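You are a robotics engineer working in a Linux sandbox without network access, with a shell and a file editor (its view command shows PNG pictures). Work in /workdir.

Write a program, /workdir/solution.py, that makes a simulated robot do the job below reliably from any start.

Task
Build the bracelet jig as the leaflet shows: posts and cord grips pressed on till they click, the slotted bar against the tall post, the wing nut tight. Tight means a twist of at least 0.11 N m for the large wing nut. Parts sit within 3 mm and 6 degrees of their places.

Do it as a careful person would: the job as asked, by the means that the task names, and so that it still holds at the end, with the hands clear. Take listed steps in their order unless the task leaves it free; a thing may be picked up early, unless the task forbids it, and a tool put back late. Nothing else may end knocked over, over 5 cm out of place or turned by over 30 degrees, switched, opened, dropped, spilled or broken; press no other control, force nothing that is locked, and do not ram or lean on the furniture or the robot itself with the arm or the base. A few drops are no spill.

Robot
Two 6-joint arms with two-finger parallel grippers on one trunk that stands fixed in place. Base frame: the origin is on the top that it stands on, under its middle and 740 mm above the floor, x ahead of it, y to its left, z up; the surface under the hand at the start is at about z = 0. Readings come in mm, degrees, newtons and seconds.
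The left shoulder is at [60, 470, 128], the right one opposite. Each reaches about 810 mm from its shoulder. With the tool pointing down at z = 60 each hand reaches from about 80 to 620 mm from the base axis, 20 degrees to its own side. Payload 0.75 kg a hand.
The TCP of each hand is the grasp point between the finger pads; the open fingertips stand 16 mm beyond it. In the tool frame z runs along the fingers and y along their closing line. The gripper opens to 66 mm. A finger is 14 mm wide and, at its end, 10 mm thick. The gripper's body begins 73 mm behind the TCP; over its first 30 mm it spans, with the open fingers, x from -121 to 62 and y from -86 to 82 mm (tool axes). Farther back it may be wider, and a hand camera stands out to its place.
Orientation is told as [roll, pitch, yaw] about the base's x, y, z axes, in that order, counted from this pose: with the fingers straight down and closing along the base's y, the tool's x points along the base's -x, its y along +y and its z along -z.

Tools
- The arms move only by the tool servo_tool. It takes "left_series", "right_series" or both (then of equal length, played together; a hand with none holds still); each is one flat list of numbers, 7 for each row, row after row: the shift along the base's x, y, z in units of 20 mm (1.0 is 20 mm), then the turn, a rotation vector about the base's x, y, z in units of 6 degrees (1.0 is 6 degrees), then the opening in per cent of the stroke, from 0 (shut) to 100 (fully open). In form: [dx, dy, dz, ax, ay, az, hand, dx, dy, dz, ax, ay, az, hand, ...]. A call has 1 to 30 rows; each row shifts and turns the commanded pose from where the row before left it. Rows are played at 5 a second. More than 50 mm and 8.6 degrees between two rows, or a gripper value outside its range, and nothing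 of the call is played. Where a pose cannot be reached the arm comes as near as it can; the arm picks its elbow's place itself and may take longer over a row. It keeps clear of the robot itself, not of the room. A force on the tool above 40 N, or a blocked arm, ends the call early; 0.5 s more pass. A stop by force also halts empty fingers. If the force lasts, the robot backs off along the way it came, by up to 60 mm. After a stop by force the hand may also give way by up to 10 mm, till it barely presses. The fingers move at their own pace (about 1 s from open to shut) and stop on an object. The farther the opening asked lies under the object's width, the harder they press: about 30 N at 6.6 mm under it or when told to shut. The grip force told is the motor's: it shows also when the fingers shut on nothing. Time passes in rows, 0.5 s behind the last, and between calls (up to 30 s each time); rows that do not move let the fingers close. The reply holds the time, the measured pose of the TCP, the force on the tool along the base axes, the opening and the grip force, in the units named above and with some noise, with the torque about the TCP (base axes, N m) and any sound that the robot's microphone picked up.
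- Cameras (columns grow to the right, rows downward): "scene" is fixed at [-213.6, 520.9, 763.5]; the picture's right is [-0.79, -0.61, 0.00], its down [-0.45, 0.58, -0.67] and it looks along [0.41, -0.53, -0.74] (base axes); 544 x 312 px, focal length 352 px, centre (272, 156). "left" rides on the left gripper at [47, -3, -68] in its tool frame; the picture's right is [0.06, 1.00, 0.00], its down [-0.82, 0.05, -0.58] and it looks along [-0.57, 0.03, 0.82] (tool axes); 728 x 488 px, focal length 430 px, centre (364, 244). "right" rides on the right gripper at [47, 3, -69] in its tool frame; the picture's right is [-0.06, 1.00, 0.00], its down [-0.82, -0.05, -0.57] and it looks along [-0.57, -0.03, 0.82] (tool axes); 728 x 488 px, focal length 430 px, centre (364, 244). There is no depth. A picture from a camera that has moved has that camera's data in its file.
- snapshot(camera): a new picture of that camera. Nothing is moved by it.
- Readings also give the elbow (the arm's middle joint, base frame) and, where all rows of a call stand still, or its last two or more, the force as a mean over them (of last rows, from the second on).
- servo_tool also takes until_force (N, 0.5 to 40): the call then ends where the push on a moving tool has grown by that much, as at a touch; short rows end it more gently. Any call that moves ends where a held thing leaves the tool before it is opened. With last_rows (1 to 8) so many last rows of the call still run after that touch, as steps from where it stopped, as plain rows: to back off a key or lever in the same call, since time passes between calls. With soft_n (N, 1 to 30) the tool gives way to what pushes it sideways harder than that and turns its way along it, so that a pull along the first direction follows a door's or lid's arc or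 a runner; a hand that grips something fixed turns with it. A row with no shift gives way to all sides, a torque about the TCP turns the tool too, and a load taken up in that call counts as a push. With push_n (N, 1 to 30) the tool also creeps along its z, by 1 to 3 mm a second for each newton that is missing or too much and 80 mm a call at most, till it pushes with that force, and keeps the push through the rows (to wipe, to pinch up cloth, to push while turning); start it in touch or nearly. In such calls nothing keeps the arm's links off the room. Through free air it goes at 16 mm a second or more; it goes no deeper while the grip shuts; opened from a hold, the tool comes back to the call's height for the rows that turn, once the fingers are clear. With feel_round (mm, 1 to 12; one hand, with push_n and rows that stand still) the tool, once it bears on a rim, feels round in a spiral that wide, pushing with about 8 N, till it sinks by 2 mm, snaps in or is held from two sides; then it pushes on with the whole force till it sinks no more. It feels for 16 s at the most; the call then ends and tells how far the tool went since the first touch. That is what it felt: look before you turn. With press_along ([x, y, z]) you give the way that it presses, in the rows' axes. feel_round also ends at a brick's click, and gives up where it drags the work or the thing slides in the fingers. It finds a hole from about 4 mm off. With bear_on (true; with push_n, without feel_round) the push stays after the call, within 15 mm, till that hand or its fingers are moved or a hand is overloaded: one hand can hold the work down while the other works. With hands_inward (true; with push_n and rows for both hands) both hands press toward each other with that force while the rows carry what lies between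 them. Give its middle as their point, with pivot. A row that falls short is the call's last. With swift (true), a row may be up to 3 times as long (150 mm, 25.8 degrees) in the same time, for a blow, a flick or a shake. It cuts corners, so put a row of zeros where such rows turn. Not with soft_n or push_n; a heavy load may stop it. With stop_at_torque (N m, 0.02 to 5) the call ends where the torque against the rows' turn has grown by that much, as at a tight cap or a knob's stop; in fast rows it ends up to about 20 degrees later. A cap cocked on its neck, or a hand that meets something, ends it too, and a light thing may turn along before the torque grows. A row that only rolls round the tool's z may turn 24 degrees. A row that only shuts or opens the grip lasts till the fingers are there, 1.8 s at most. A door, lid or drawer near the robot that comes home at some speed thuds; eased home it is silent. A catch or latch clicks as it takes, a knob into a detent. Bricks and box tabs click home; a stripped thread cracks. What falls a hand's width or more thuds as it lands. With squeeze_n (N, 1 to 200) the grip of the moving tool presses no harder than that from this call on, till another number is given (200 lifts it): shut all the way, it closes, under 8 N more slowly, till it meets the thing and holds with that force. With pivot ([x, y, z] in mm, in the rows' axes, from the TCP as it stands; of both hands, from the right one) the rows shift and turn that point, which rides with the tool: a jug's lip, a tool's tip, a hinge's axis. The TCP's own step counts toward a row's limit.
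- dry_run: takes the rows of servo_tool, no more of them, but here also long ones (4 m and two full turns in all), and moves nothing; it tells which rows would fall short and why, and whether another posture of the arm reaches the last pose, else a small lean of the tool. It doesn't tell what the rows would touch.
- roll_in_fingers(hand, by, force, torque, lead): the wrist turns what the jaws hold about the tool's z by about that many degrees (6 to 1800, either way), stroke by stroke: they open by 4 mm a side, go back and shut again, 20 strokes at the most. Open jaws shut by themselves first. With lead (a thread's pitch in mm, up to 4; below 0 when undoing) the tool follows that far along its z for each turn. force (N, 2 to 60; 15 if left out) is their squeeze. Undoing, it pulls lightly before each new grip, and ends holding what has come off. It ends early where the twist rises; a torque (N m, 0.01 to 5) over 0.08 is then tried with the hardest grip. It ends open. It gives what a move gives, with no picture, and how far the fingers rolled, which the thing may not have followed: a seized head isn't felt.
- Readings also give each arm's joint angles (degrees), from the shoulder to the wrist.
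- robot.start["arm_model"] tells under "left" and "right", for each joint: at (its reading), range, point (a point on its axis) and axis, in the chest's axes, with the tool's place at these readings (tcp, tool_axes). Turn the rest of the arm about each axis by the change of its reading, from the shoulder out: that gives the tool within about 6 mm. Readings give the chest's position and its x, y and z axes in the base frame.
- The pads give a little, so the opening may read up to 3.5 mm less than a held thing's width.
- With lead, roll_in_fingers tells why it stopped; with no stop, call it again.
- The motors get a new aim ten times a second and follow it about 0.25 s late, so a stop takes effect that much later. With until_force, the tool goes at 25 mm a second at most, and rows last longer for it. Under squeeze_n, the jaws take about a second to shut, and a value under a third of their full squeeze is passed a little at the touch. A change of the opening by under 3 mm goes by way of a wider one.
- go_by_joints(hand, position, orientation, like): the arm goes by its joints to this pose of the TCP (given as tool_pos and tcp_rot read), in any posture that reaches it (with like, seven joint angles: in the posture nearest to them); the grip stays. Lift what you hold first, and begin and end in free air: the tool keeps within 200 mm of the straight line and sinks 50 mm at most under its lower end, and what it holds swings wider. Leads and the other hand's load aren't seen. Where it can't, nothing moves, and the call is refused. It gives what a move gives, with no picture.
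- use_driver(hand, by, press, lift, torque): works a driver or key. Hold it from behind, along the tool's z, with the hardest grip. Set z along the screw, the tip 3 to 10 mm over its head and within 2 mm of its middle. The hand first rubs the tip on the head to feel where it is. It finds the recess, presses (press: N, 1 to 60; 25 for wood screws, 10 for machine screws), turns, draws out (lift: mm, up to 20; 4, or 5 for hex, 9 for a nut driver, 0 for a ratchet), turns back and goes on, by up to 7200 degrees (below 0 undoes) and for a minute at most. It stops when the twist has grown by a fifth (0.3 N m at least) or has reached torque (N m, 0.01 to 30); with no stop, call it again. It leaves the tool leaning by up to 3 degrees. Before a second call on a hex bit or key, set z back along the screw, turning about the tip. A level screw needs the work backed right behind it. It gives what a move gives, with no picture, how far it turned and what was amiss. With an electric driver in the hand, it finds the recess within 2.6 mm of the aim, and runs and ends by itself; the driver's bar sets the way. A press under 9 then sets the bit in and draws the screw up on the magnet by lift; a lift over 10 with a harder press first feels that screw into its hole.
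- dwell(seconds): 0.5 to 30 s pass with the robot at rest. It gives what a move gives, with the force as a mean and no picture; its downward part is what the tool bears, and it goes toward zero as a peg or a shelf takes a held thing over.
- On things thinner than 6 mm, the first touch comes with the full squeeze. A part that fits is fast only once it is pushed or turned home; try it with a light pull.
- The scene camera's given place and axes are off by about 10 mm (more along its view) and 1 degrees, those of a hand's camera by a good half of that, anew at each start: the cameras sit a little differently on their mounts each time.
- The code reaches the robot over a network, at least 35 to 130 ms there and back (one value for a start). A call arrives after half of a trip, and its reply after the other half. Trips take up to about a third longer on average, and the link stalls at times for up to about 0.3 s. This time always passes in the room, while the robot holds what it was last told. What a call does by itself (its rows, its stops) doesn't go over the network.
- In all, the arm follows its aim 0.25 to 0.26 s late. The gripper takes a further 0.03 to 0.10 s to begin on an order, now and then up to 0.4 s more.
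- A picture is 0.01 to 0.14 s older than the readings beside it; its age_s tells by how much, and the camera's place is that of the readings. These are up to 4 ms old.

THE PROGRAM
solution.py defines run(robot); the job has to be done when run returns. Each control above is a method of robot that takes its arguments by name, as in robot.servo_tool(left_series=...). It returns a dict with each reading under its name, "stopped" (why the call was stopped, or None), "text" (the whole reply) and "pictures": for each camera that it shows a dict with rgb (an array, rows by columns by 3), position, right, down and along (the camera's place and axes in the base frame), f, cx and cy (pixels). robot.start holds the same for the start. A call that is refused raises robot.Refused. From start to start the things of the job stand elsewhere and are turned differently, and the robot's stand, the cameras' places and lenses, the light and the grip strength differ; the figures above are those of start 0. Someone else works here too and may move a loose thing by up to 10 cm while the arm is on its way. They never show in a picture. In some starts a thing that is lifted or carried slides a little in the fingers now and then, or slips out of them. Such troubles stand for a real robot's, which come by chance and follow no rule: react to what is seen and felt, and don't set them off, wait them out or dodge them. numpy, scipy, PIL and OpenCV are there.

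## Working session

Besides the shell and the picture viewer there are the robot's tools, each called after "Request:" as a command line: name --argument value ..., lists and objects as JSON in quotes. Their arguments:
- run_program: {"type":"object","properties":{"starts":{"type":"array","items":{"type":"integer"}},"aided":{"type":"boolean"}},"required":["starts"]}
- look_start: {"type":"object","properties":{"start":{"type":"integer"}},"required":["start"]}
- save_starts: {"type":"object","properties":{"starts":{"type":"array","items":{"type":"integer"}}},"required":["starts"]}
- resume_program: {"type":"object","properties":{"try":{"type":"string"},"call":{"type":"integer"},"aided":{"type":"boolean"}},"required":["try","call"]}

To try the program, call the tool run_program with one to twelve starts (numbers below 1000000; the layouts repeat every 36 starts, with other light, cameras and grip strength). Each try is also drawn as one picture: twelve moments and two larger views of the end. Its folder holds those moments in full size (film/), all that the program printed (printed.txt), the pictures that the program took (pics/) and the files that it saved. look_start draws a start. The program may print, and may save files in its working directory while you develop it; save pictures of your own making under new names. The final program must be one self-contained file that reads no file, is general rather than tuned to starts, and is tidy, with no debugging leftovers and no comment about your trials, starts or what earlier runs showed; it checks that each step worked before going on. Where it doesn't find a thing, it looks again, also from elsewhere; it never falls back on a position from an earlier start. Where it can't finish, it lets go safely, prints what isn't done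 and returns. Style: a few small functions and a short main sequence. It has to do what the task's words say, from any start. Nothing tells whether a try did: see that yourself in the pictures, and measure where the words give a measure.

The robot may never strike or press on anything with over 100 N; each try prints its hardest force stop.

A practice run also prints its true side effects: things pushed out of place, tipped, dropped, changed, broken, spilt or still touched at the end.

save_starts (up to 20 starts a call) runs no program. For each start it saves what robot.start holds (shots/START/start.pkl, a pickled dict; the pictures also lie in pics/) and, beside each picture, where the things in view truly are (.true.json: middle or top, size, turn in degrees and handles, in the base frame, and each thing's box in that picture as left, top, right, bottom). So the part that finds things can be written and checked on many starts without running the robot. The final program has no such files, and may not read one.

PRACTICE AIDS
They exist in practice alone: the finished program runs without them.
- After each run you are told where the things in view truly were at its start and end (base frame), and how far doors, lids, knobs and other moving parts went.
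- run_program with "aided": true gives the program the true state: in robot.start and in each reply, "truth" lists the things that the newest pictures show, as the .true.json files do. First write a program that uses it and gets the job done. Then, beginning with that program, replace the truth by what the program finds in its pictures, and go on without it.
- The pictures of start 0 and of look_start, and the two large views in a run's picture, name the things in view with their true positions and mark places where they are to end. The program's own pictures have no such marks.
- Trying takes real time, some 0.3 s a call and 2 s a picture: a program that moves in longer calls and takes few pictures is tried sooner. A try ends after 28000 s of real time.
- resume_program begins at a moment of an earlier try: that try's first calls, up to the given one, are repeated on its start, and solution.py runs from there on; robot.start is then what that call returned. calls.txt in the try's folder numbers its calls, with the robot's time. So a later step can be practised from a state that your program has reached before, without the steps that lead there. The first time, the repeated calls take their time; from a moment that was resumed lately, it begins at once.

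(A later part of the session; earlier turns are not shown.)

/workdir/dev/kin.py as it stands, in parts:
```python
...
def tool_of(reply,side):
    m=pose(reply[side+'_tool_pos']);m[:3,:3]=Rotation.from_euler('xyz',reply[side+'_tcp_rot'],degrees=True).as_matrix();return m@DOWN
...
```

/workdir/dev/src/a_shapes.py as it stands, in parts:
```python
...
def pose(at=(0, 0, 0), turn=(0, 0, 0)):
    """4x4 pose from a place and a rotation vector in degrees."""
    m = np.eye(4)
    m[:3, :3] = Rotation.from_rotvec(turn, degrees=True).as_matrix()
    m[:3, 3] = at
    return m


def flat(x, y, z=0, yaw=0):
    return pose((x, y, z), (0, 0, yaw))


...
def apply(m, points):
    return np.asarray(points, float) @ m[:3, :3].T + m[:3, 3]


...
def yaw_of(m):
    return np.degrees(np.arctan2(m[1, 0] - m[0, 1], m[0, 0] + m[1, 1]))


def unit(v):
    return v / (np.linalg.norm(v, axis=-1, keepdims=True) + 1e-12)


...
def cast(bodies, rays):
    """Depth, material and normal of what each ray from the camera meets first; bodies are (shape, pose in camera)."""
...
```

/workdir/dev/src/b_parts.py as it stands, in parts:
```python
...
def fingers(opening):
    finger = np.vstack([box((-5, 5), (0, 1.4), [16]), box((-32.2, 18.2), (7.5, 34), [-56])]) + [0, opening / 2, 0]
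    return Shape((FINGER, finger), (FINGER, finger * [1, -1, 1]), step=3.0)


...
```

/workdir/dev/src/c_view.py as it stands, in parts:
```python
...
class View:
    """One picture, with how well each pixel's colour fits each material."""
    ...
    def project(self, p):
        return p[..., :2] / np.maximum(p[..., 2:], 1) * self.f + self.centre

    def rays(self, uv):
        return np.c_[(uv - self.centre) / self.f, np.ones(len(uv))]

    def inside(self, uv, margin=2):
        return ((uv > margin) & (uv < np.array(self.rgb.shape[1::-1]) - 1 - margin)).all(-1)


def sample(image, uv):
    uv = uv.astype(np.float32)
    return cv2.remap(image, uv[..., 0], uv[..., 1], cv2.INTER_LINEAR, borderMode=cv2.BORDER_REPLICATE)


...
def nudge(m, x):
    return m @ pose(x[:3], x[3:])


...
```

```bash
cd /workdir; cat > dev/src/d_search.py <<'E'


def outline_contrast(view, eye, shape, lie, places, width, own, hidden):
    """For many places (x, y, yaw) at once: how much more the part's colour shows inside its outline than outside."""
    size = np.linalg.norm(shape.along, axis=1)
    i = np.searchsorted(np.cumsum(size), np.linspace(0.002, 0.998, 130) * size.sum())
    point, n1, n2 = apply(lie, shape.point[i]), shape.n1[i] @ lie[:3, :3].T, shape.n2[i] @ lie[:3, :3].T
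    m = np.tile(np.eye(4), (len(places), 1, 1))
    c, s = np.cos(np.radians(places[:, 2])), np.sin(np.radians(places[:, 2]))
    m[:, 0, 0], m[:, 0, 1], m[:, 1, 0], m[:, 1, 1], m[:, :2, 3] = c, -s, s, c, places[:, :2]
    eyes = np.einsum("hji,hj->hi", m[:, :3, :3], eye[:3, 3] - m[:, :3, 3])
    outline = (eyes @ n1.T > (point * n1).sum(1)) != (eyes @ n2.T > (point * n2).sum(1))
    m, shown, value = (inv(eye) @ m)[:, :3].astype(np.float32), outline.astype(np.float32), 0
    for sign in (1, -1):
        probe = np.c_[point - sign * width * unit(n1 + n2), np.ones(len(i))].astype(np.float32)
        uv = view.project((m @ probe.T).transpose(0, 2, 1))
        shown *= view.inside(uv) * (1 - sample(hidden, uv))
        value = value + sign * sample(own, uv)
    return (value * shown).sum(1) / (0.7 * shown.sum(1) + 0.3 * outline.sum(1))


def search(view, eye, shape, lie, seeds, own, hidden, keep=3):
    """The few best places for a part that lies on the table in a given way, starting from seed places."""
    rng = np.random.default_rng(0)
    extent = np.ptp(shape.point, axis=0).max()
    places, width = seeds, min(8, extent / 7)
    for count in (60, 30, 12, keep):
        score = outline_contrast(view, eye, shape, lie, places, width, own, hidden)
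        best = []
        for _ in range(count):
            best.append(places[score.argmax()])
            d = np.abs(places - best[-1])
            near = 1.5 * width if count > keep else extent / 4
            score[np.hypot(np.hypot(d[:, 0], d[:, 1]), np.radians(np.abs((d[:, 2] + 180) % 360 - 180)) * extent / 2) < near] = -1
        best = np.array(best)
        spread = width * np.array([0.8, 0.8, 100 / extent])
        places = np.vstack([best, (best + rng.normal(size=(600 // count, count, 3)) * spread).reshape(-1, 3)])
        width = max(width * 0.7, 2)
    return [flat(x, y, 0, yaw) @ lie for x, y, yaw in best]


def agreement(view, shape, m, others):
    """How well the picture's colours match the part's: the worst of its materials, and how much of it shows."""
    uv = view.project(apply(m, shape.point))
    grid = np.stack(np.meshgrid(*np.linspace(uv.min(0), uv.max(0), 30).T), -1).reshape(-1, 2)
    depth, material, _ = cast([(shape, m)], view.rays(grid))
    grid, depth, material = (a[np.isfinite(depth)] for a in (grid, depth, material))
    shown = view.inside(grid) & (cast(others, view.rays(grid))[0] > depth)
    u, v = grid[shown].round().astype(int).T
    match = view.fits[v, u, material[shown]]
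    scores = [match[material[shown] == k].mean() for k in set(material[shown]) if (material[shown] == k).sum() > 8]
    return min(scores, default=0), shown.sum() / max(len(shown), 1)
E
cat >> dev/dv.py <<'E'
for f in ['b_parts','d_search']: exec(open(f'/workdir/dev/src/{f}.py').read())
exec(open('/workdir/dev/kin.py').read())
NAMES={'ruled jig base':'base','slotted jig bar':'bar','nylon washer':'washer','tall jig post':'tall post','large wing nut':'wing nut','short jig post':'short post','hardware rest':'rest'}
def truth_poses(things,start=0):
    out={}
    for t in things:
        n=NAMES.get(t['name'])
        if t['name']=='cord grip': n='red grip' if (t['centre'][1]>0)!=(start%36 in(7,23)) else 'green grip'
        if n: out[n]=flat(t['centre'][0],t['centre'][1],t['foot_top_z'][0],t['yaw'])
    return out
E
cat > dev/an2.py <<'E'
exec(open('/workdir/dev/dv.py').read())
st=int(sys.argv[1])
L,T,P0=pickle.load(open(f'/workdir/runs/007_start{st}/log.pkl','rb'));W=truth_poses(T,st);W.pop('wing nut',0);W.pop('washer',0)
F=fingers(66);out=[]
rng=np.random.default_rng(0)
for side in['left','right']:
    E=[e for e in L if e['side']==side];tc=np.median([View(e['pic']).table_colour for e in E[:20]],0)
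    v=View(E[0]['pic'],tc);M=inv(v.told)@tool_of(E[0]['read'],side);H,q,_=fit(v,F,M,(8,8,8,.6,.6,.6),reaches=(60,40,25,14,7,4));print(side,q,gap(M,H),tc)
    prev={}
    for e in E:
        v=View(e['pic'],tc);obs={}
        for n,w in W.items():
            S=SHAPES[n];m=inv(v.told)@w;p=apply(m,S.point)
            if v.inside(v.project(p)).mean()<.4 or p[:,2].mean()>330 or p[:,2].min()<20: continue
            others=[(F,H)]
            if e['tag']=='step' and n in prev: c=[inv(v.told)@prev[n]]
            else:
                own=np.max([v.fits[...,k] for k in set(S.material)-{STEEL}],0)
                seeds=np.array([w[0,3],w[1,3],yaw_of(w)])+rng.normal(size=(800,3))*[9,9,3]
                c=[inv(v.told)@x for x in search(v,v.told,S,np.eye(4),seeds,own,np.ascontiguousarray(v.fits[...,DARK]),1)]
            r=max([fit(v,S,x,(10,10,10,4,4,4),others) for x in c],key=lambda r:r[1])
            a=agreement(v,S,r[0],others)
            if r[1]>.8 and a[1]>.4: obs[n]=(r[0],r[2],r[1]);prev[n]=v.told@r[0]
        out.append(dict(side=side,tag=e['tag'],read=e['read'],told=v.told,obs=obs,H=H,cmd=e['cmd']))
    print([len(o['obs']) for o in out if o['side']==side])
pickle.dump((out,W),open(f'/workdir/dev/obs{st}.pkl','wb'))
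E
export OMP_NUM_THREADS=1; time (python3 dev/an2.py 0 & python3 dev/an2.py 14; wait;  python3 dev/an2.py 4)
```

```text
left 0.9864781483422167 [ 2.25  5.26 -1.57 -0.45 -0.57 -0.02] [189.5 204.  205. ]
[1, 1, 1, 2, 2, 1, 0, 1, 2, 1, 3, 2, 1, 1, 2, 2, 2, 3, 3, 3, 3, 3, 3, 3, 3, 3, 3, 3, 3, 3, 3, 3, 3, 3, 3, 3, 3, 3, 3, 3, 3, 3, 3, 3, 3, 3, 3, 3, 3, 3, 3, 3, 3, 3, 3, 3, 3, 3, 3, 3, 3, 3]
right 0.965135686112299 [ 7.    4.25  0.99  0.37  0.09 -0.36] [177.  197.  200.5]
[1, 1, 1, 3, 3, 2, 1, 2, 1, 3, 1, 2, 1, 3, 1, 2, 2, 1, 1, 1, 1, 1, 1, 1, 1, 1, 1, 1, 1, 1, 1, 1, 1, 1, 1, 1, 1, 1, 1, 1, 1, 1, 1, 1, 1, 1, 1, 1, 1, 1, 1, 1, 1, 1, 1, 1, 1, 1, 1, 1, 1, 1]
left 0.9617955645583226 [ 2.13  1.04  0.5   0.31 -0.33 -0.62] [170.  183.5 188. ]
[2, 0, 0, 1, 1, 1, 2, 2, 0, 2, 0, 1, 1, 2, 1, 3, 1, 1, 1, 2, 2, 1, 1, 1, 1, 2, 2, 2, 2, 2, 2, 2, 2, 2, 2, 2, 1, 1, 1, 1, 1, 1, 1, 1, 1, 1, 1, 1, 1, 1, 1, 1, 1, 1, 1, 1, 1, 1, 1, 1, 1, 1]
right 0.9283353970841554 [ 2.21  5.24 -1.27 -0.69 -0.73 -0.02] [192.  213.  223.5]
[2, 1, 1, 1, 2, 3, 2, 1, 3, 3, 3, 1, 1, 3, 2, 3, 2, 2, 2, 3, 2, 2, 2, 2, 2, 2, 2, 2, 2, 2, 2, 2, 2, 2, 2, 2, 2, 2, 2, 2, 2, 2, 2, 2, 2, 2, 2, 2, 2, 2, 2, 2, 2, 2, 2, 2, 2, 2, 2, 2, 2, 2]
left 0.9877405106719666 [ 3.5   0.12  0.33  0.42 -0.16  0.13] [163.  182.5 192. ]
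[2, 0, 0, 2, 4, 1, 1, 2, 2, 1, 2, 2, 2, 2, 2, 2, 2, 2, 2, 2, 2, 2, 2, 2, 2, 2, 2, 2, 2, 2, 2, 2, 2, 2, 2, 2, 2, 2, 2, 2, 2, 2, 2, 2, 2, 2, 2, 2, 2, 2, 2, 2, 2, 2, 2]
right 0.9860076419566989 [ 5.22  1.22  6.57  0.18 -0.3   0.01] [163.  177.  188.5]
[3, 1, 2, 1, 0, 3, 0, 1, 3, 3, 2, 1, 1, 1, 3, 3, 3, 3, 3, 1, 3, 1, 2, 2, 1, 1, 1, 2, 2, 1, 1, 1, 1, 1, 1, 1, 1, 1, 1, 1, 1, 1, 1, 1, 1, 1, 1, 1, 1, 1, 1, 1, 1, 1, 1, 1, 1, 1, 1, 1, 1, 1, 1, 1, 1, 1, 1, 1, 1]
real	0m32.029s
user	0m36.418s
sys	0m15.561s
```

```bash
cd /workdir; cat > dev/an3.py <<'E'
exec(open('/workdir/dev/dv.py').read())
from scipy.optimize import least_squares
AX=[2,1,1,0,1,0]
def grav(side,q):
    fr,t=fk(side,q);coms=[apply(fr[1],[[20,0,200]])[0],apply(fr[2],[[150,0,0]])[0],apply(fr[4],[[90,0,0]])[0]];ms=[.8,.8,.7];first=[1,2,5]
    s=1 if side=='right' else -1
    return np.array([sum(m*np.cross(c-fr[j][:3,3],[0,0,-9.81e-3])@fr[j][:3,AX[j]] for c,m,f in zip(coms,ms,first) if j<=f)*(s if AX[j]!=1 else 1) for j in range(6)])
for st in map(int,sys.argv[1:]):
  O,W=pickle.load(open(f'/workdir/dev/obs{st}.pkl','rb'));names=list(W)
  for side in['left','right']:
    E=[o for o in O if o['side']==side and o['obs']];last=None
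    for k,o in enumerate(E):
        o['T']=tool_of(o['read'],side);o['q']=ik(side,o['T']);o['g']=grav(side,o['q']);o['dir']=np.sign(o['q']-E[k-1]['q'])
    C=[o for o in E if o['tag']=='cal']
    for mode in['off','off+sag','off+sag+mount','off+sag+mount+dir']:
        def cam(x,o):
            q=o['q']+x[:6]+x[6:12]*o['g']*('sag' in mode)+x[18:24]*o['dir']*('dir' in mode)+x[24:30]*np.tanh(o['g']*10)*('sag' in mode)
            return nudge(fk(side,q)[1],x[12:18]*('mount' in mode))@inv(o['H'])
        def res(x,EE=C,raw=False):
            out=[x[:6]/3,x[6:12]/3,x[12:18]/3,x[18:30]/2,x[30:]/.4];R=[]
            for o in EE:
                c=cam(x,o)
                for n,(m,I,q) in o['obs'].items():
                    w=W[n]@flat(*x[30+3*names.index(n):][:2],0,x[32+3*names.index(n)]);d=gap(m,inv(c)@w)
                    Cv=np.linalg.inv(I)+np.diag([.5,.5,.5,.3,.3,.3])**2;out.append(np.linalg.solve(np.linalg.cholesky(Cv),d))
                    if m[2,3]<230: R.append(np.r_[w[:3,:3]@d[:3],w[:3,:3]@d[3:]])
            return np.array(R) if raw else np.concatenate(out)
        r=least_squares(res,np.zeros(30+3*len(names)),loss='soft_l1',max_nfev=15);R=res(r.x,raw=True)
        print(st,side,mode,'rms',np.sqrt((R**2).mean(0)))
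        if mode in('off+sag','off+sag+mount+dir'): print('     off',r.x[:6],'sag',r.x[6:12],'play',r.x[24:30],'\n     mount',r.x[12:18],'dir',r.x[18:24])
        if mode=='off+sag+mount': xs=r.x.copy();Rs=res(r.x,[dict(o,obs=dict(list(o['obs'].items())[:1])) for o in E if o['tag']=='step'],True);print('     steps std',Rs.std(0) if len(Rs) else None)
E
OMP_NUM_THREADS=1 python3 dev/an3.py 0 > dev/o1.txt & OMP_NUM_THREADS=1 python3 dev/an3.py 14; wait; cat dev/o1.txt
```

```text
Traceback (most recent call last):
  File "/workdir/dev/an3.py", line 13, in <module>
    o['T']=tool_of(o['read'],side);o['q']=ik(side,o['T']);o['g']=grav(side,o['q']);o['dir']=np.sign(o['q']-E[k-1]['q'])
                                                                                                           ~~~~~~^^^^^
KeyError: 'q'
Traceback (most recent call last):
  File "/workdir/dev/an3.py", line 13, in <module>
    o['T']=tool_of(o['read'],side);o['q']=ik(side,o['T']);o['g']=grav(side,o['q']);o['dir']=np.sign(o['q']-E[k-1]['q'])
                                                                                                           ~~~~~~^^^^^
KeyError: 'q'
```

```bash
cd /workdir; sed -i "s/E\[k-1\]\['q'\]/E[max(k-1,0)]['q']/" dev/an3.py; OMP_NUM_THREADS=1 python3 dev/an3.py 0 > dev/o1.txt & OMP_NUM_THREADS=1 python3 dev/an3.py 14; wait; cat dev/o1.txt
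```

```text
14 left off rms [1.44 1.33 1.45 0.59 0.42 0.34]
14 left off+sag rms [1.18 1.33 1.22 0.58 0.65 0.27]
     off [ 0.89  0.4  -1.03 -1.58 -0.59 -2.22] sag [-0.    0.05  0.28  1.11 -0.89  0.  ] play [ 0.   -0.04 -0.44  0.31  0.08  0.  ] 
     mount [ 0. -0. -0.  0.  0. -0.] dir [-0. -0. -0.  0.  0. -0.]
14 left off+sag+mount rms [0.6  1.08 1.24 0.59 0.36 0.29]
     steps std [0.22 0.16 0.3  0.13 0.14 0.06]
14 left off+sag+mount+dir rms [0.57 1.   1.25 0.6  0.39 0.26]
     off [ 1.05  0.64  0.08 -1.71 -0.47 -0.92] sag [-0.    0.01 -0.29  0.14 -0.66  0.  ] play [-0.   -0.04  0.03  0.01  0.11 -0.  ] 
     mount [ 3.78 -0.48  0.05  0.1  -0.35  0.92] dir [-0.05 -0.02 -0.02 -0.08 -0.02  0.02]
14 right off rms [2.34 1.55 2.2  0.27 0.51 0.14]
14 right off+sag rms [1.67 1.37 1.84 0.33 0.65 0.19]
     off [-0.53 -0.2   1.38 -0.12  0.94 -1.74] sag [-0.    0.06 -0.52 -0.15  1.13  0.  ] play [-0.   -0.09  0.58  0.34  0.17  0.  ] 
     mount [ 0. -0. -0. -0. -0.  0.] dir [0. 0. 0. 0. 0. 0.]
14 right off+sag+mount rms [0.65 0.77 1.43 0.31 0.47 0.16]
     steps std None
14 right off+sag+mount+dir rms [0.61 0.7  1.33 0.34 0.5  0.16]
     off [-0.48  0.58  0.16 -0.23  1.22 -0.85] sag [ 0.   -0.03 -0.15 -0.67 -1.7  -0.  ] play [-0.    0.25  0.07 -0.09  0.22 -0.  ] 
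     mount [ 4.03 -0.09 -1.74 -0.01 -0.41 -0.85] dir [-0.03  0.02  0.02 -0.03  0.    0.02]
0 left off rms [1.87 1.5  2.19 1.86 0.93 0.41]
0 left off+sag rms [1.63 1.55 1.94 1.93 0.91 0.37]
     off [ 0.32 -0.53 -1.8   0.33 -0.24  1.7 ] sag [-0.    0.12  0.71  4.59  3.38  0.  ] play [-0.    0.1  -0.73 -0.43 -0.56 -0.  ] 
     mount [ 0.  0. -0.  0. -0. -0.] dir [-0. -0. -0.  0.  0.  0.]
0 left off+sag+mount rms [0.63 1.16 1.67 1.89 0.78 0.39]
     steps std None
0 left off+sag+mount+dir rms [0.59 0.96 1.73 1.84 0.78 0.39]
     off [ 0.16  0.07 -1.31  0.33 -0.02  0.78] sag [-0.    0.05  0.4   1.4   1.06 -0.  ] play [-0.    0.07 -0.55 -0.07 -0.31 -0.  ] 
     mount [ 3.83 -0.06 -0.47  0.34 -0.47 -0.78] dir [ 0.01  0.06 -0.02 -0.   -0.06 -0.03]
0 right off rms [1.75 1.46 2.65 1.54 1.21 0.44]
0 right off+sag rms [1.43 1.47 2.46 1.56 1.21 0.4 ]
     off [ 2.52  0.01  0.01 -4.83 -3.    5.55] sag [ 0.    0.04  0.18  3.62  3.04 -0.  ] play [ 0.    0.    0.01 -0.32 -0.37 -0.  ] 
     mount [-0. -0.  0. -0. -0.  0.] dir [ 0.  0. -0. -0. -0. -0.]
0 right off+sag+mount rms [0.78 0.88 1.81 1.48 1.23 0.36]
     steps std None
0 right off+sag+mount+dir rms [0.78 0.87 1.76 1.48 1.22 0.37]
     off [ 2.43  0.66 -0.11 -4.83 -2.4   2.7 ] sag [ 0.   -0.01 -0.04  1.47  1.74 -0.  ] play [ 0.    0.29 -0.05 -0.28 -0.3   0.  ] 
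     mount [ 3.42  0.88 -0.84  0.14 -0.43  2.66] dir [-0.02  0.04  0.04 -0.03  0.03 -0.04]
```

```bash
cd /workdir; python3 - <<'E'
s=open('dev/an3.py').read()
s=s.replace("for mode in['off','off+sag','off+sag+mount','off+sag+mount+dir']:","for mode in['off+sag+mount']:")
s=s.replace("        if mode=='off+sag+mount': xs","""        for o in C:
            for n,(m,I,q) in o['obs'].items():
                if m[2,3]<230 and side=='left': print(o['q'].round(),n[:5],int(m[2,3]),round(q,2),res(r.x,[dict(o,obs={n:(m,I,q)})],True)[0],np.sqrt(np.diag(np.linalg.inv(I)))[2:5])
        if 0: xs""")
open('dev/an4.py','w').write(s)
E
OMP_NUM_THREADS=1 python3 dev/an4.py 0
```

```text
0 left off+sag+mount rms [0.63 1.16 1.67 1.89 0.78 0.39]
[ 45.   7. 100.   7.  78.  -5.] base 200 0.85 [ 0.26  0.98  0.56 -0.63  0.21 -0.01] [0.3  0.27 0.2 ]
[ 59. -11. 129. -18.  42.  31.] base 166 0.96 [ 0.04 -0.1  -0.38 -0.1   0.03 -0.07] [0.09 0.14 0.08]
[ 48.   6. 105.   5.  71. -39.] base 178 0.84 [ 0.71  2.26 -0.49 -1.85  1.68 -0.36] [0.31 0.27 0.18]
[ 62.  -5. 116. -17.  61.  68.] base 189 0.95 [-0.06 -0.09  0.07 -0.04  0.15 -0.01] [0.38 0.27 0.21]
[ 95. -21. 129.  -3.  73.  29.] short 197 0.93 [ 0.08 -0.78 -0.41 -0.41  0.05  0.09] [0.62 0.3  0.22]
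[  84.  -17.  134.    8.   66. -103.] short 160 0.91 [-1.3  -0.18 -0.84 -0.34 -0.06 -0.15] [0.31 0.34 0.2 ]
[ 93. -17. 132.  -1.  69.  29.] short 175 0.94 [-0.12 -0.44 -0.62 -0.4   0.12 -0.03] [0.41 0.25 0.18]
[ 93. -17. 132.  -1.  69.  29.] red g 161 0.97 [-0.2  -0.63  0.9  -1.13 -0.3  -0.29] [0.69 0.48 0.99]
[103. -22. 132.  -9.  70.  82.] short 190 0.89 [ 0.31 -0.48 -0.54 -0.27  0.13 -0.07] [0.52 0.31 0.24]
[103. -22. 132.  -9.  70.  82.] red g 201 0.97 [-0.62 -1.09  1.95 -1.25 -1.07 -0.24] [0.73 0.54 0.92]
[ 95. -25. 133.  -3.  69. -66.] short 190 0.88 [-0.2  -0.74  0.   -0.26 -0.19 -0.26] [0.58 0.43 0.22]
[ 90. -14. 131.   2.  69. -65.] short 163 0.92 [-0.8  -0.52 -0.83 -0.52  0.01 -0.01] [0.34 0.42 0.17]
[ 83. -23. 135.  -0.  76.  72.] red g 188 0.97 [-0.06 -0.06  1.56 -0.28 -0.97 -0.03] [0.63 0.58 1.15]
[ 45. -49. 151.  23.  72. -87.] red g 177 0.97 [-0.02  0.54  0.85 -0.46  0.21  0.06] [0.61 0.54 0.51]
[108. -42. 147. -16.  71.  98.] short 175 0.86 [-0.46  2.    0.43  4.5   1.58  0.96] [0.5  0.39 0.26]
[108. -42. 147. -16.  71.  98.] red g 187 0.95 [-0.41 -0.1   2.1  -0.3   0.05  0.17] [0.56 0.48 0.45]
[ 71. -35. 143.   9.  71.  47.] short 185 0.88 [-0.3   2.33 -2.42  4.37  0.42 -0.05] [0.46 0.35 0.41]
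[ 71. -35. 143.   9.  71.  47.] red g 193 0.94 [-1.35  2.57  3.86  2.95  1.39  0.05] [0.69 0.53 0.47]
[ 98. -29. 144. -11.  69. 100.] short 139 0.84 [ 1.44  2.23 -1.77  4.63 -0.4   1.51] [0.29 0.3  0.6 ]
[ 98. -29. 144. -11.  69. 100.] red g 167 0.98 [-0.08 -0.18  0.8  -0.37  0.24 -0.07] [0.44 0.4  0.79]
[ 87. -26. 134.  -3.  80.  41.] short 203 0.91 [ 0.57  0.69 -0.94  2.71  0.31  0.08] [1.36 0.4  0.39]
[ 87. -26. 134.  -3.  80.  41.] red g 208 0.93 [-1.14  0.96  4.84  0.93  2.11 -0.16] [0.83 0.61 0.5 ]
[107. -38. 149. -18.  67.  65.] short 176 0.92 [ 0.19 -0.43  0.47 -0.46 -0.06 -0.04] [0.92 0.43 0.22]
[107. -38. 149. -18.  67.  65.] red g 168 0.95 [-0.21 -0.17  1.62 -0.53  0.2  -0.05] [0.42 0.44 0.37]
0 right off+sag+mount rms [0.78 0.88 1.81 1.48 1.23 0.36]
```

```bash
cd /workdir; cat > dev/an5.py <<'E'
exec(open('/workdir/dev/dv.py').read())
AX=[2,1,1,0,1,0]
def tau(side,r):
    T=tool_of(r,side);q=ik(side,T);fr,t=fk(side,q);s=1 if side=='right' else -1
    F=np.array(r[side+'_contact_force']);M=np.array(r[side+'_torque'])
    return -np.array([(M+np.cross(t[:3,3]-fr[j][:3,3],F)/1000)@fr[j][:3,AX[j]]*(s if AX[j]!=1 else 1) for j in range(6)])
for st in [0,14,4]:
  L=pickle.load(open(f'/workdir/runs/007_start{st}/log.pkl','rb'))[0]
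  for side in['left','right']:
    Q=[];C=[];T=[]
    for e in L:
        if e['side']!=side: continue
        c=pose(e['cmd'][0]);c[:3,:3]=e['cmd'][1];Q.append(ik(side,tool_of(e['read'],side)));C.append(ik(side,c));T.append(tau(side,e['read']))
    Q,C,T=map(np.array,(Q,C,T));D=C-Q;n=len(Q)-41;dq=np.diff(Q,axis=0,prepend=Q[:1])
    print(st,side,'kp',np.array([np.polyfit(D[n:,j],T[n:,j],1)[0] for j in range(6)]),'corr',np.array([np.corrcoef(D[n:,j],T[n:,j])[0,1] for j in range(6)]))
    for sg in(1,-1):
        print('   fast',np.array([np.median(T[:n,j][dq[:n,j]*sg>3]) for j in range(6)]),np.array([np.std(T[:n,j][dq[:n,j]*sg>3]) for j in range(6)]),'slow',np.array([np.median(T[n+1:,j][dq[n+1:,j]*sg>.12]) for j in range(6)]))
    if st==0 and side=='right':
        for k in range(n,len(Q)): print((C[k]-C[n])[:3],(Q[k]-Q[n])[:3],T[k])
E
python3 dev/an5.py 2>/dev/null
```

```text
0 left kp [ 0.16 -0.17  4.3  -0.46  2.07 -0.  ] corr [ 0.21 -0.07  0.88 -0.18  0.5  -0.04]
   fast [ 0.07 -0.46  2.31 -0.03 -0.45 -0.01] [0.23 0.39 1.78 0.2  1.42 0.03] slow [-0.02 -0.29  1.86   nan  0.56 -0.02]
   fast [-0.2   0.21 -2.26  0.09  0.57  0.  ] [0.12 0.35 0.57 0.17 1.   0.02] slow [-0.21  0.37 -1.65  0.08 -0.54 -0.04]
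0 right kp [ 0.69  0.5   6.2  -0.02 -2.89 -0.01] corr [ 0.42  0.24  0.93 -0.02 -0.54 -0.06]
   fast [ 0.01 -0.54  2.52  0.03 -1.37  0.  ] [0.3  0.37 1.83 0.09 0.71 0.03] slow [ 0.01 -0.64  2.7  -0.03  0.14 -0.01]
   fast [-0.07 -0.03 -2.82 -0.03  1.79 -0.01] [0.39 0.42 0.65 0.17 1.24 0.03] slow [-0.38   nan -2.84  0.06  1.35 -0.03]
[0. 0. 0.] [0. 0. 0.] [ 0.06  0.6   3.58 -0.05  2.03 -0.04]
[0.   0.16 0.37] [-0.02  0.03  0.49] [-0.04  0.12  3.04 -0.1   1.83 -0.07]
[0.   0.33 0.73] [-0.05  0.02  0.65] [-0.02  0.65  2.7  -0.08  1.37 -0.03]
[-0.12  0.42  0.6 ] [-0.06  0.01  0.7 ] [-0.02  0.26  2.32 -0.07  1.31 -0.06]
[-0.24  0.5   0.48] [-0.15 -0.02  0.78] [-0.27  0.24  1.36 -0.11  0.68 -0.03]
[-0.37  0.59  0.35] [-0.19 -0.01  0.76] [ 0.27 -0.28 -0.78  0.11 -0.49 -0.01]
[-0.49  0.68  0.23] [-0.3  -0.01  0.74] [ 0.25 -0.33 -0.81  0.15 -0.46  0.02]
[-0.61  0.76  0.1 ] [-0.32 -0.03  0.67] [ 0.   -0.99 -1.39  0.09 -0.58  0.05]
[-0.73  0.85 -0.03] [-0.6   0.    0.63] [-0.47 -0.36 -1.63 -0.11 -0.94 -0.01]
[-0.61  0.76  0.1 ] [-0.6  -0.05  0.68] [ 0.02 -0.22 -0.46  0.04 -0.19 -0.01]
[-0.49  0.68  0.23] [-0.6  -0.05  0.68] [-0.09 -0.3   0.11 -0.03  0.18  0.03]
[-0.37  0.59  0.35] [-0.41 -0.05  0.68] [ 0.51  0.21  1.54  0.12  0.79 -0.03]
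[-0.24  0.5   0.48] [-0.34 -0.07  0.7 ] [ 0.12  0.44  2.32 -0.04  1.21 -0.02]
[-0.12  0.42  0.6 ] [-0.24 -0.06  0.74] [0.13 0.46 2.08 0.   1.02 0.  ]
[0.   0.33 0.73] [-0.09 -0.08  0.95] [-0.17  0.34  2.48 -0.12  1.38 -0.01]
[0.12 0.24 0.85] [-0.02 -0.13  1.02] [ 0.25  0.2   1.98  0.02  1.09 -0.02]
[0.24 0.16 0.97] [ 0.06 -0.14  1.23] [ 0.18  0.54  2.92 -0.01  1.56 -0.04]
[0.31 0.32 0.74] [ 0.08 -0.16  1.27] [ 0.24 -0.25  1.1   0.    0.7  -0.05]
[0.38 0.48 0.52] [ 0.18 -0.14  1.22] [-0.2  -0.53 -0.91 -0.11 -0.46  0.01]
[0.44 0.63 0.29] [ 0.28 -0.13  1.13] [ 0.4  -1.28 -2.96  0.07 -1.47 -0.04]
[0.51 0.79 0.06] [ 0.36 -0.16  1.03] [ 0.33 -0.94 -2.78  0.06 -1.48 -0.01]
[ 0.57  0.95 -0.17] [ 0.47 -0.17  0.56] [ 0.04 -0.51 -2.84 -0.06 -1.59 -0.03]
[ 0.64  1.11 -0.41] [ 0.56 -0.06  0.43] [ 0.49 -0.65 -3.03  0.11 -1.64 -0.02]
[ 0.7   1.27 -0.64] [ 0.57 -0.03  0.37] [ 0.49 -0.59 -2.73  0.09 -1.45 -0.04]
[ 0.76  1.43 -0.87] [0.74 0.11 0.2 ] [ 0.01 -0.64 -2.84 -0.08 -1.54 -0.04]
[ 0.7   1.27 -0.64] [0.73 0.12 0.17] [ 0.13 -0.73 -2.66  0.02 -1.38 -0.  ]
[ 0.64  1.11 -0.41] [0.75 0.13 0.15] [-0.06  0.22 -0.27 -0.06 -0.19 -0.01]
[ 0.57  0.95 -0.17] [0.74 0.13 0.19] [ 0.22  0.93  2.31  0.01  1.2  -0.04]
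[0.51 0.79 0.06] [0.69 0.08 0.33] [ 0.11  1.23  2.61 -0.04  1.2  -0.07]
[0.44 0.63 0.29] [0.69 0.13 0.27] [ 0.03  0.75  2.   -0.02  0.99 -0.02]
[0.38 0.48 0.52] [0.53 0.1  0.66] [-0.29  0.6   2.57 -0.12  1.33 -0.03]
[0.31 0.32 0.74] [0.46 0.07 0.7 ] [-0.17  0.16  2.16 -0.08  1.3  -0.04]
[0.24 0.16 0.97] [0.49 0.05 1.02] [-0.13  0.39  3.26  0.02  1.91  0.03]
[0.24 0.1  0.85] [0.49 0.01 1.06] [-0.35 -0.85  1.36 -0.1   1.24  0.02]
[0.24 0.05 0.73] [0.48 0.01 1.04] [-0.07 -0.9   1.05  0.01  1.24  0.02]
[ 0.24 -0.01  0.61] [ 0.48 -0.02  1.06] [ 0.03 -0.76  0.93 -0.    1.07 -0.04]
[ 0.24 -0.06  0.49] [0.48 0.04 0.96] [ 0.19 -1.6  -0.    0.08  0.83 -0.01]
[ 0.24 -0.12  0.37] [ 0.47 -0.06  1.07] [-0.63 -2.01 -1.17 -0.18  0.2   0.03]
[ 0.24 -0.17  0.25] [ 0.38 -0.04  0.92] [-0.25 -1.68 -0.93 -0.03  0.14  0.04]
[ 0.24 -0.23  0.12] [ 0.28 -0.11  0.96] [ 0.02 -2.38 -1.13  0.08  0.37  0.04]
[ 0.24 -0.28 -0.  ] [ 0.29 -0.14  0.78] [-0.07 -2.29 -1.49  0.02  0.09  0.04]
14 left kp [ 0.41  0.1   4.18 -0.33  2.47 -0.02] corr [ 0.29  0.05  0.94 -0.1   0.62 -0.14]
   fast [ 0.11 -0.53  2.36  0.08 -1.46  0.  ] [0.28 0.13 2.03 0.26 0.87 0.03] slow [ 0.02 -0.38  1.84   nan  0.53 -0.02]
   fast [-0.08  0.26 -2.91 -0.05  0.92  0.02] [0.24 0.37 0.34 0.21 1.05 0.04] slow [-0.12  0.43 -1.32  0.47 -0.25  0.  ]
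14 right kp [ 0.87  0.76  5.4  -0.04  0.05 -0.05] corr [ 0.49  0.39  0.92 -0.04  0.01 -0.34]
   fast [ 0.08 -0.69  2.33  0.01 -1.45 -0.  ] [0.34 0.22 1.84 0.2  0.42 0.03] slow [ 0.17 -0.77  2.47  0.02  0.4  -0.02]
   fast [-0.16 -0.3  -2.78  0.05  1.37  0.  ] [0.26 0.7  0.42 0.12 0.98 0.03] slow [-0.24  0.09 -2.68  0.02  0.97  0.02]
4 left kp [ 0.2   0.24  4.7  -0.57 -1.94  0.13] corr [ 0.17  0.16  0.91 -0.19 -0.4   0.58]
   fast [-0.03 -0.61  2.78  0.19 -1.35  0.01] [0.21 0.2  2.54 0.07 0.87 0.04] slow [-0.15  0.66  2.22   nan -0.26  0.05]
   fast [-0.11 -0.18 -3.01  0.02  1.21 -0.  ] [0.31 0.5  0.53 0.21 1.36 0.04] slow [-0.13  0.07 -2.41   nan -0.13 -0.03]
4 right kp [ 1.01  0.33  5.2  -0.12  2.1  -0.06] corr [ 0.64  0.19  0.89 -0.14  0.42 -0.28]
   fast [-0.05 -0.51  2.21  0.15 -1.22 -0.02] [0.38 0.22 1.65 0.23 0.41 0.03] slow [ 0.26 -0.47  2.41 -0.03  0.36 -0.03]
   fast [-0.13 -0.02 -2.55  0.07  1.22  0.01] [0.28 0.43 0.58 0.14 1.05 0.03] slow [-0.19 -0.42 -2.71 -0.15  0.35  0.01]
```

```bash
cd /workdir; ls; ls dev dev/src runs
```

```text
dev
pics
runs
shots
solution.py
start0
dev:
an1.py
an2.py
an3.py
an4.py
an5.py
cal_finger.py
cal_parts.py
crop.py
dv.py
kin.py
lib0.py
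m.png
m2.png
m3.png
mont.py
o1.txt
obs0.pkl
obs14.pkl
obs4.pkl
ov.py
ov0.png
ov1.png
ov2.png
src
t_008_right.png
t_022_right.png
t_027_right.png

dev/src:
a_shapes.py
b_parts.py
c_view.py
d_search.py

runs:
002_start1
004_start0
005_start0
006_start0
007_start0
007_start14
007_start4
```

```bash
cd /workdir/dev; cat src/a_shapes.py src/b_parts.py
```

```text
import itertools

import cv2
import numpy as np
from scipy.spatial import ConvexHull
from scipy.spatial.transform import Rotation

TABLE, WOOD, BEECH, RED, GREEN, DARK, STEEL, FINGER = range(8)


def pose(at=(0, 0, 0), turn=(0, 0, 0)):
    """4x4 pose from a place and a rotation vector in degrees."""
    m = np.eye(4)
    m[:3, :3] = Rotation.from_rotvec(turn, degrees=True).as_matrix()
    m[:3, 3] = at
    return m


def flat(x, y, z=0, yaw=0):
    return pose((x, y, z), (0, 0, yaw))


def inv(m):
    return np.linalg.inv(m)


def apply(m, points):
    return np.asarray(points, float) @ m[:3, :3].T + m[:3, 3]


def turn_of(m):
    return Rotation.from_matrix(m[:3, :3]).as_rotvec(degrees=True)


def yaw_of(m):
    return np.degrees(np.arctan2(m[1, 0] - m[0, 1], m[0, 0] + m[1, 1]))


def unit(v):
    return v / (np.linalg.norm(v, axis=-1, keepdims=True) + 1e-12)


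def box(xs, ys, zs):
    return np.array(list(itertools.product(xs, ys, zs)), float)


def rod(x, y, *rings):
    """A round solid about an upright axis, from (radius, height) rings."""
    a = np.radians(np.arange(0, 360, 18))
    return np.vstack([np.c_[x + r * np.cos(a), y + r * np.sin(a), z + 0 * a] for r, z in rings])


class Shape:
    """A union of convex solids, each (material, corner points), with points sampled along its edges."""

    def __init__(self, *solids, step=2.0):
        self.solids = solids
        self.planes, rows = [], []
        for material, points in solids:
            hull = ConvexHull(points)
            self.planes.append(np.unique(hull.equations.round(5), axis=0))
            for i, k in np.argwhere(hull.neighbors > np.arange(len(hull.neighbors))[:, None]):
                n1, n2 = hull.equations[[i, hull.neighbors[i, k]], :3]
                a, b = points[np.delete(hull.simplices[i], k)]
                if n1 @ n2 < 0.9995:
                    count = max(1, round(np.linalg.norm(b - a) / step))
                    rows += [[*(a + (b - a) * (j + 0.5) / count), *(b - a) / count, *n1, *n2, material]
                             for j in range(count)]
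        rows = np.array(rows)
        p, n1, n2 = rows[:, :3], rows[:, 6:9], rows[:, 9:12]
        side1, side2, both = (self.holds(p + 0.05 * n) for n in (n1 - n2, n2 - n1, n1 + n2))
        rows = rows[~(side1 & side2) & (both | ~(side1 | side2))]
        self.point, self.along, self.n1, self.n2 = np.split(rows[:, :12], 4, axis=1)
        self.material = rows[:, 12].astype(int)

    def holds(self, points):
        return np.any([(points @ q[:, :3].T + q[:, 3]).max(1) < 0 for q in self.planes], axis=0)


def cast(bodies, rays):
    """Depth, material and normal of what each ray from the camera meets first; bodies are (shape, pose in camera)."""
    depth, material, normal = np.full(len(rays), np.inf), np.full(len(rays), TABLE), np.zeros((len(rays), 3))
    for shape, m in bodies:
        origin, local = inv(m)[:3, 3], rays @ m[:3, :3]
        for (kind, _), q in zip(shape.solids, shape.planes):
            slope = local @ q[:, :3].T + 1e-12
            t = -(q[:, :3] @ origin + q[:, 3]) / slope
            entry = np.where(slope < 0, t, -np.inf)
            near = entry.max(1)
            hit = (near < np.where(slope > 0, t, np.inf).min(1)) & (near > 0) & (near < depth)
            depth[hit], material[hit] = near[hit], kind
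            normal[hit] = q[entry[hit].argmax(1), :3] @ m[:3, :3].T
    return depth, material, normal


def dowels(x, y, z):
    return [(BEECH, rod(x, side * y, (4.1, z - 1), (4.1, z + 10), (2.6, z + 12))) for side in (-1, 1)]


def pin(x, top):
    return STEEL, rod(x, 0, (2.85, 29), (2.85, top - 1), (2.05, top))


def post(height, band):
    block = np.vstack([box((-9, 9), (-21, 21), (0, height - 2.1)), box((-7.7, 7.7), (-19.7, 19.7), [height])])
    return Shape((WOOD, block), (band, box((-9.15, 9.15), (-21.15, 21.15), (height - 29.1, height - 19.1))))


def cord_grip(colour):
    profile = (0.7, 14.4), (24.5, 14.4), (24.5, 17.5), (12.5, 24.3), (4, 24.3)
    hump = np.array([(x, y, z) for x in (-12.2, 12.2) for y, z in profile])
    return Shape((colour, box((-12.2, 12.2), (-24.5, 24.5), (0, 14.4))), (colour, hump), (colour, hump * [1, -1, 1]))


def wing_nut():
    profile = (4, 3), (8.9, 3), (16.4, 10.5), (16, 14), (11.6, 16.3), (4, 8.8)
    wing = np.array([(x, y, z) for y in (-1.3, 1.3) for x, z in profile])
    return Shape((STEEL, rod(0, 0, (6.8, 0), (5.3, 9.5))), (STEEL, wing), (STEEL, wing * [-1, 1, 1]),
                 (STEEL, rod(0, 0, (3.25, 9), (3.25, 9.55))), step=1.0)


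def fingers(opening):
    finger = np.vstack([box((-5, 5), (0, 1.4), [16]), box((-32.2, 18.2), (7.5, 34), [-56])]) + [0, opening / 2, 0]
    return Shape((FINGER, finger), (FINGER, finger * [1, -1, 1]), step=3.0)


SHAPES = {
    "base": Shape((WOOD, box((-104, 104), (-20.9, 20.9), (19.2, 29.8))),
                  *[(WOOD, box((end * 86, end * 104), (-20.9, 20.9), (0, 19.2))) for end in (-1, 1)],
                  *dowels(-95, 12.45, 29.8), pin(4, 40), pin(42, 53.7)),
    "tall post": post(58, RED),
    "bar": Shape(*[(WOOD, box((-95, 95), (side * 3.45, side * 20.9), (0.5, 10.8))) for side in (-1, 1)],
                 *[(WOOD, box(end, (-3.45, 3.45), (0.5, 10.8))) for end in ((-95, -79.6), (36.7, 95))],
                 *dowels(86, 9, 10.8)),
    "washer": Shape((DARK, rod(0, 0, (11, 0), (11, 3))), (BEECH, rod(0, 0, (3.4, 2), (3.4, 3.05)))),
    "wing nut": wing_nut(),
    "short post": post(47, GREEN),
    "red grip": cord_grip(RED),
    "green grip": cord_grip(GREEN),
    "rest": Shape((BEECH, box((-50, 50), (-22, 22), (0, 7))), (BEECH, box((-33, -21), (-20, 20), (6, 15.7)))),
}
```

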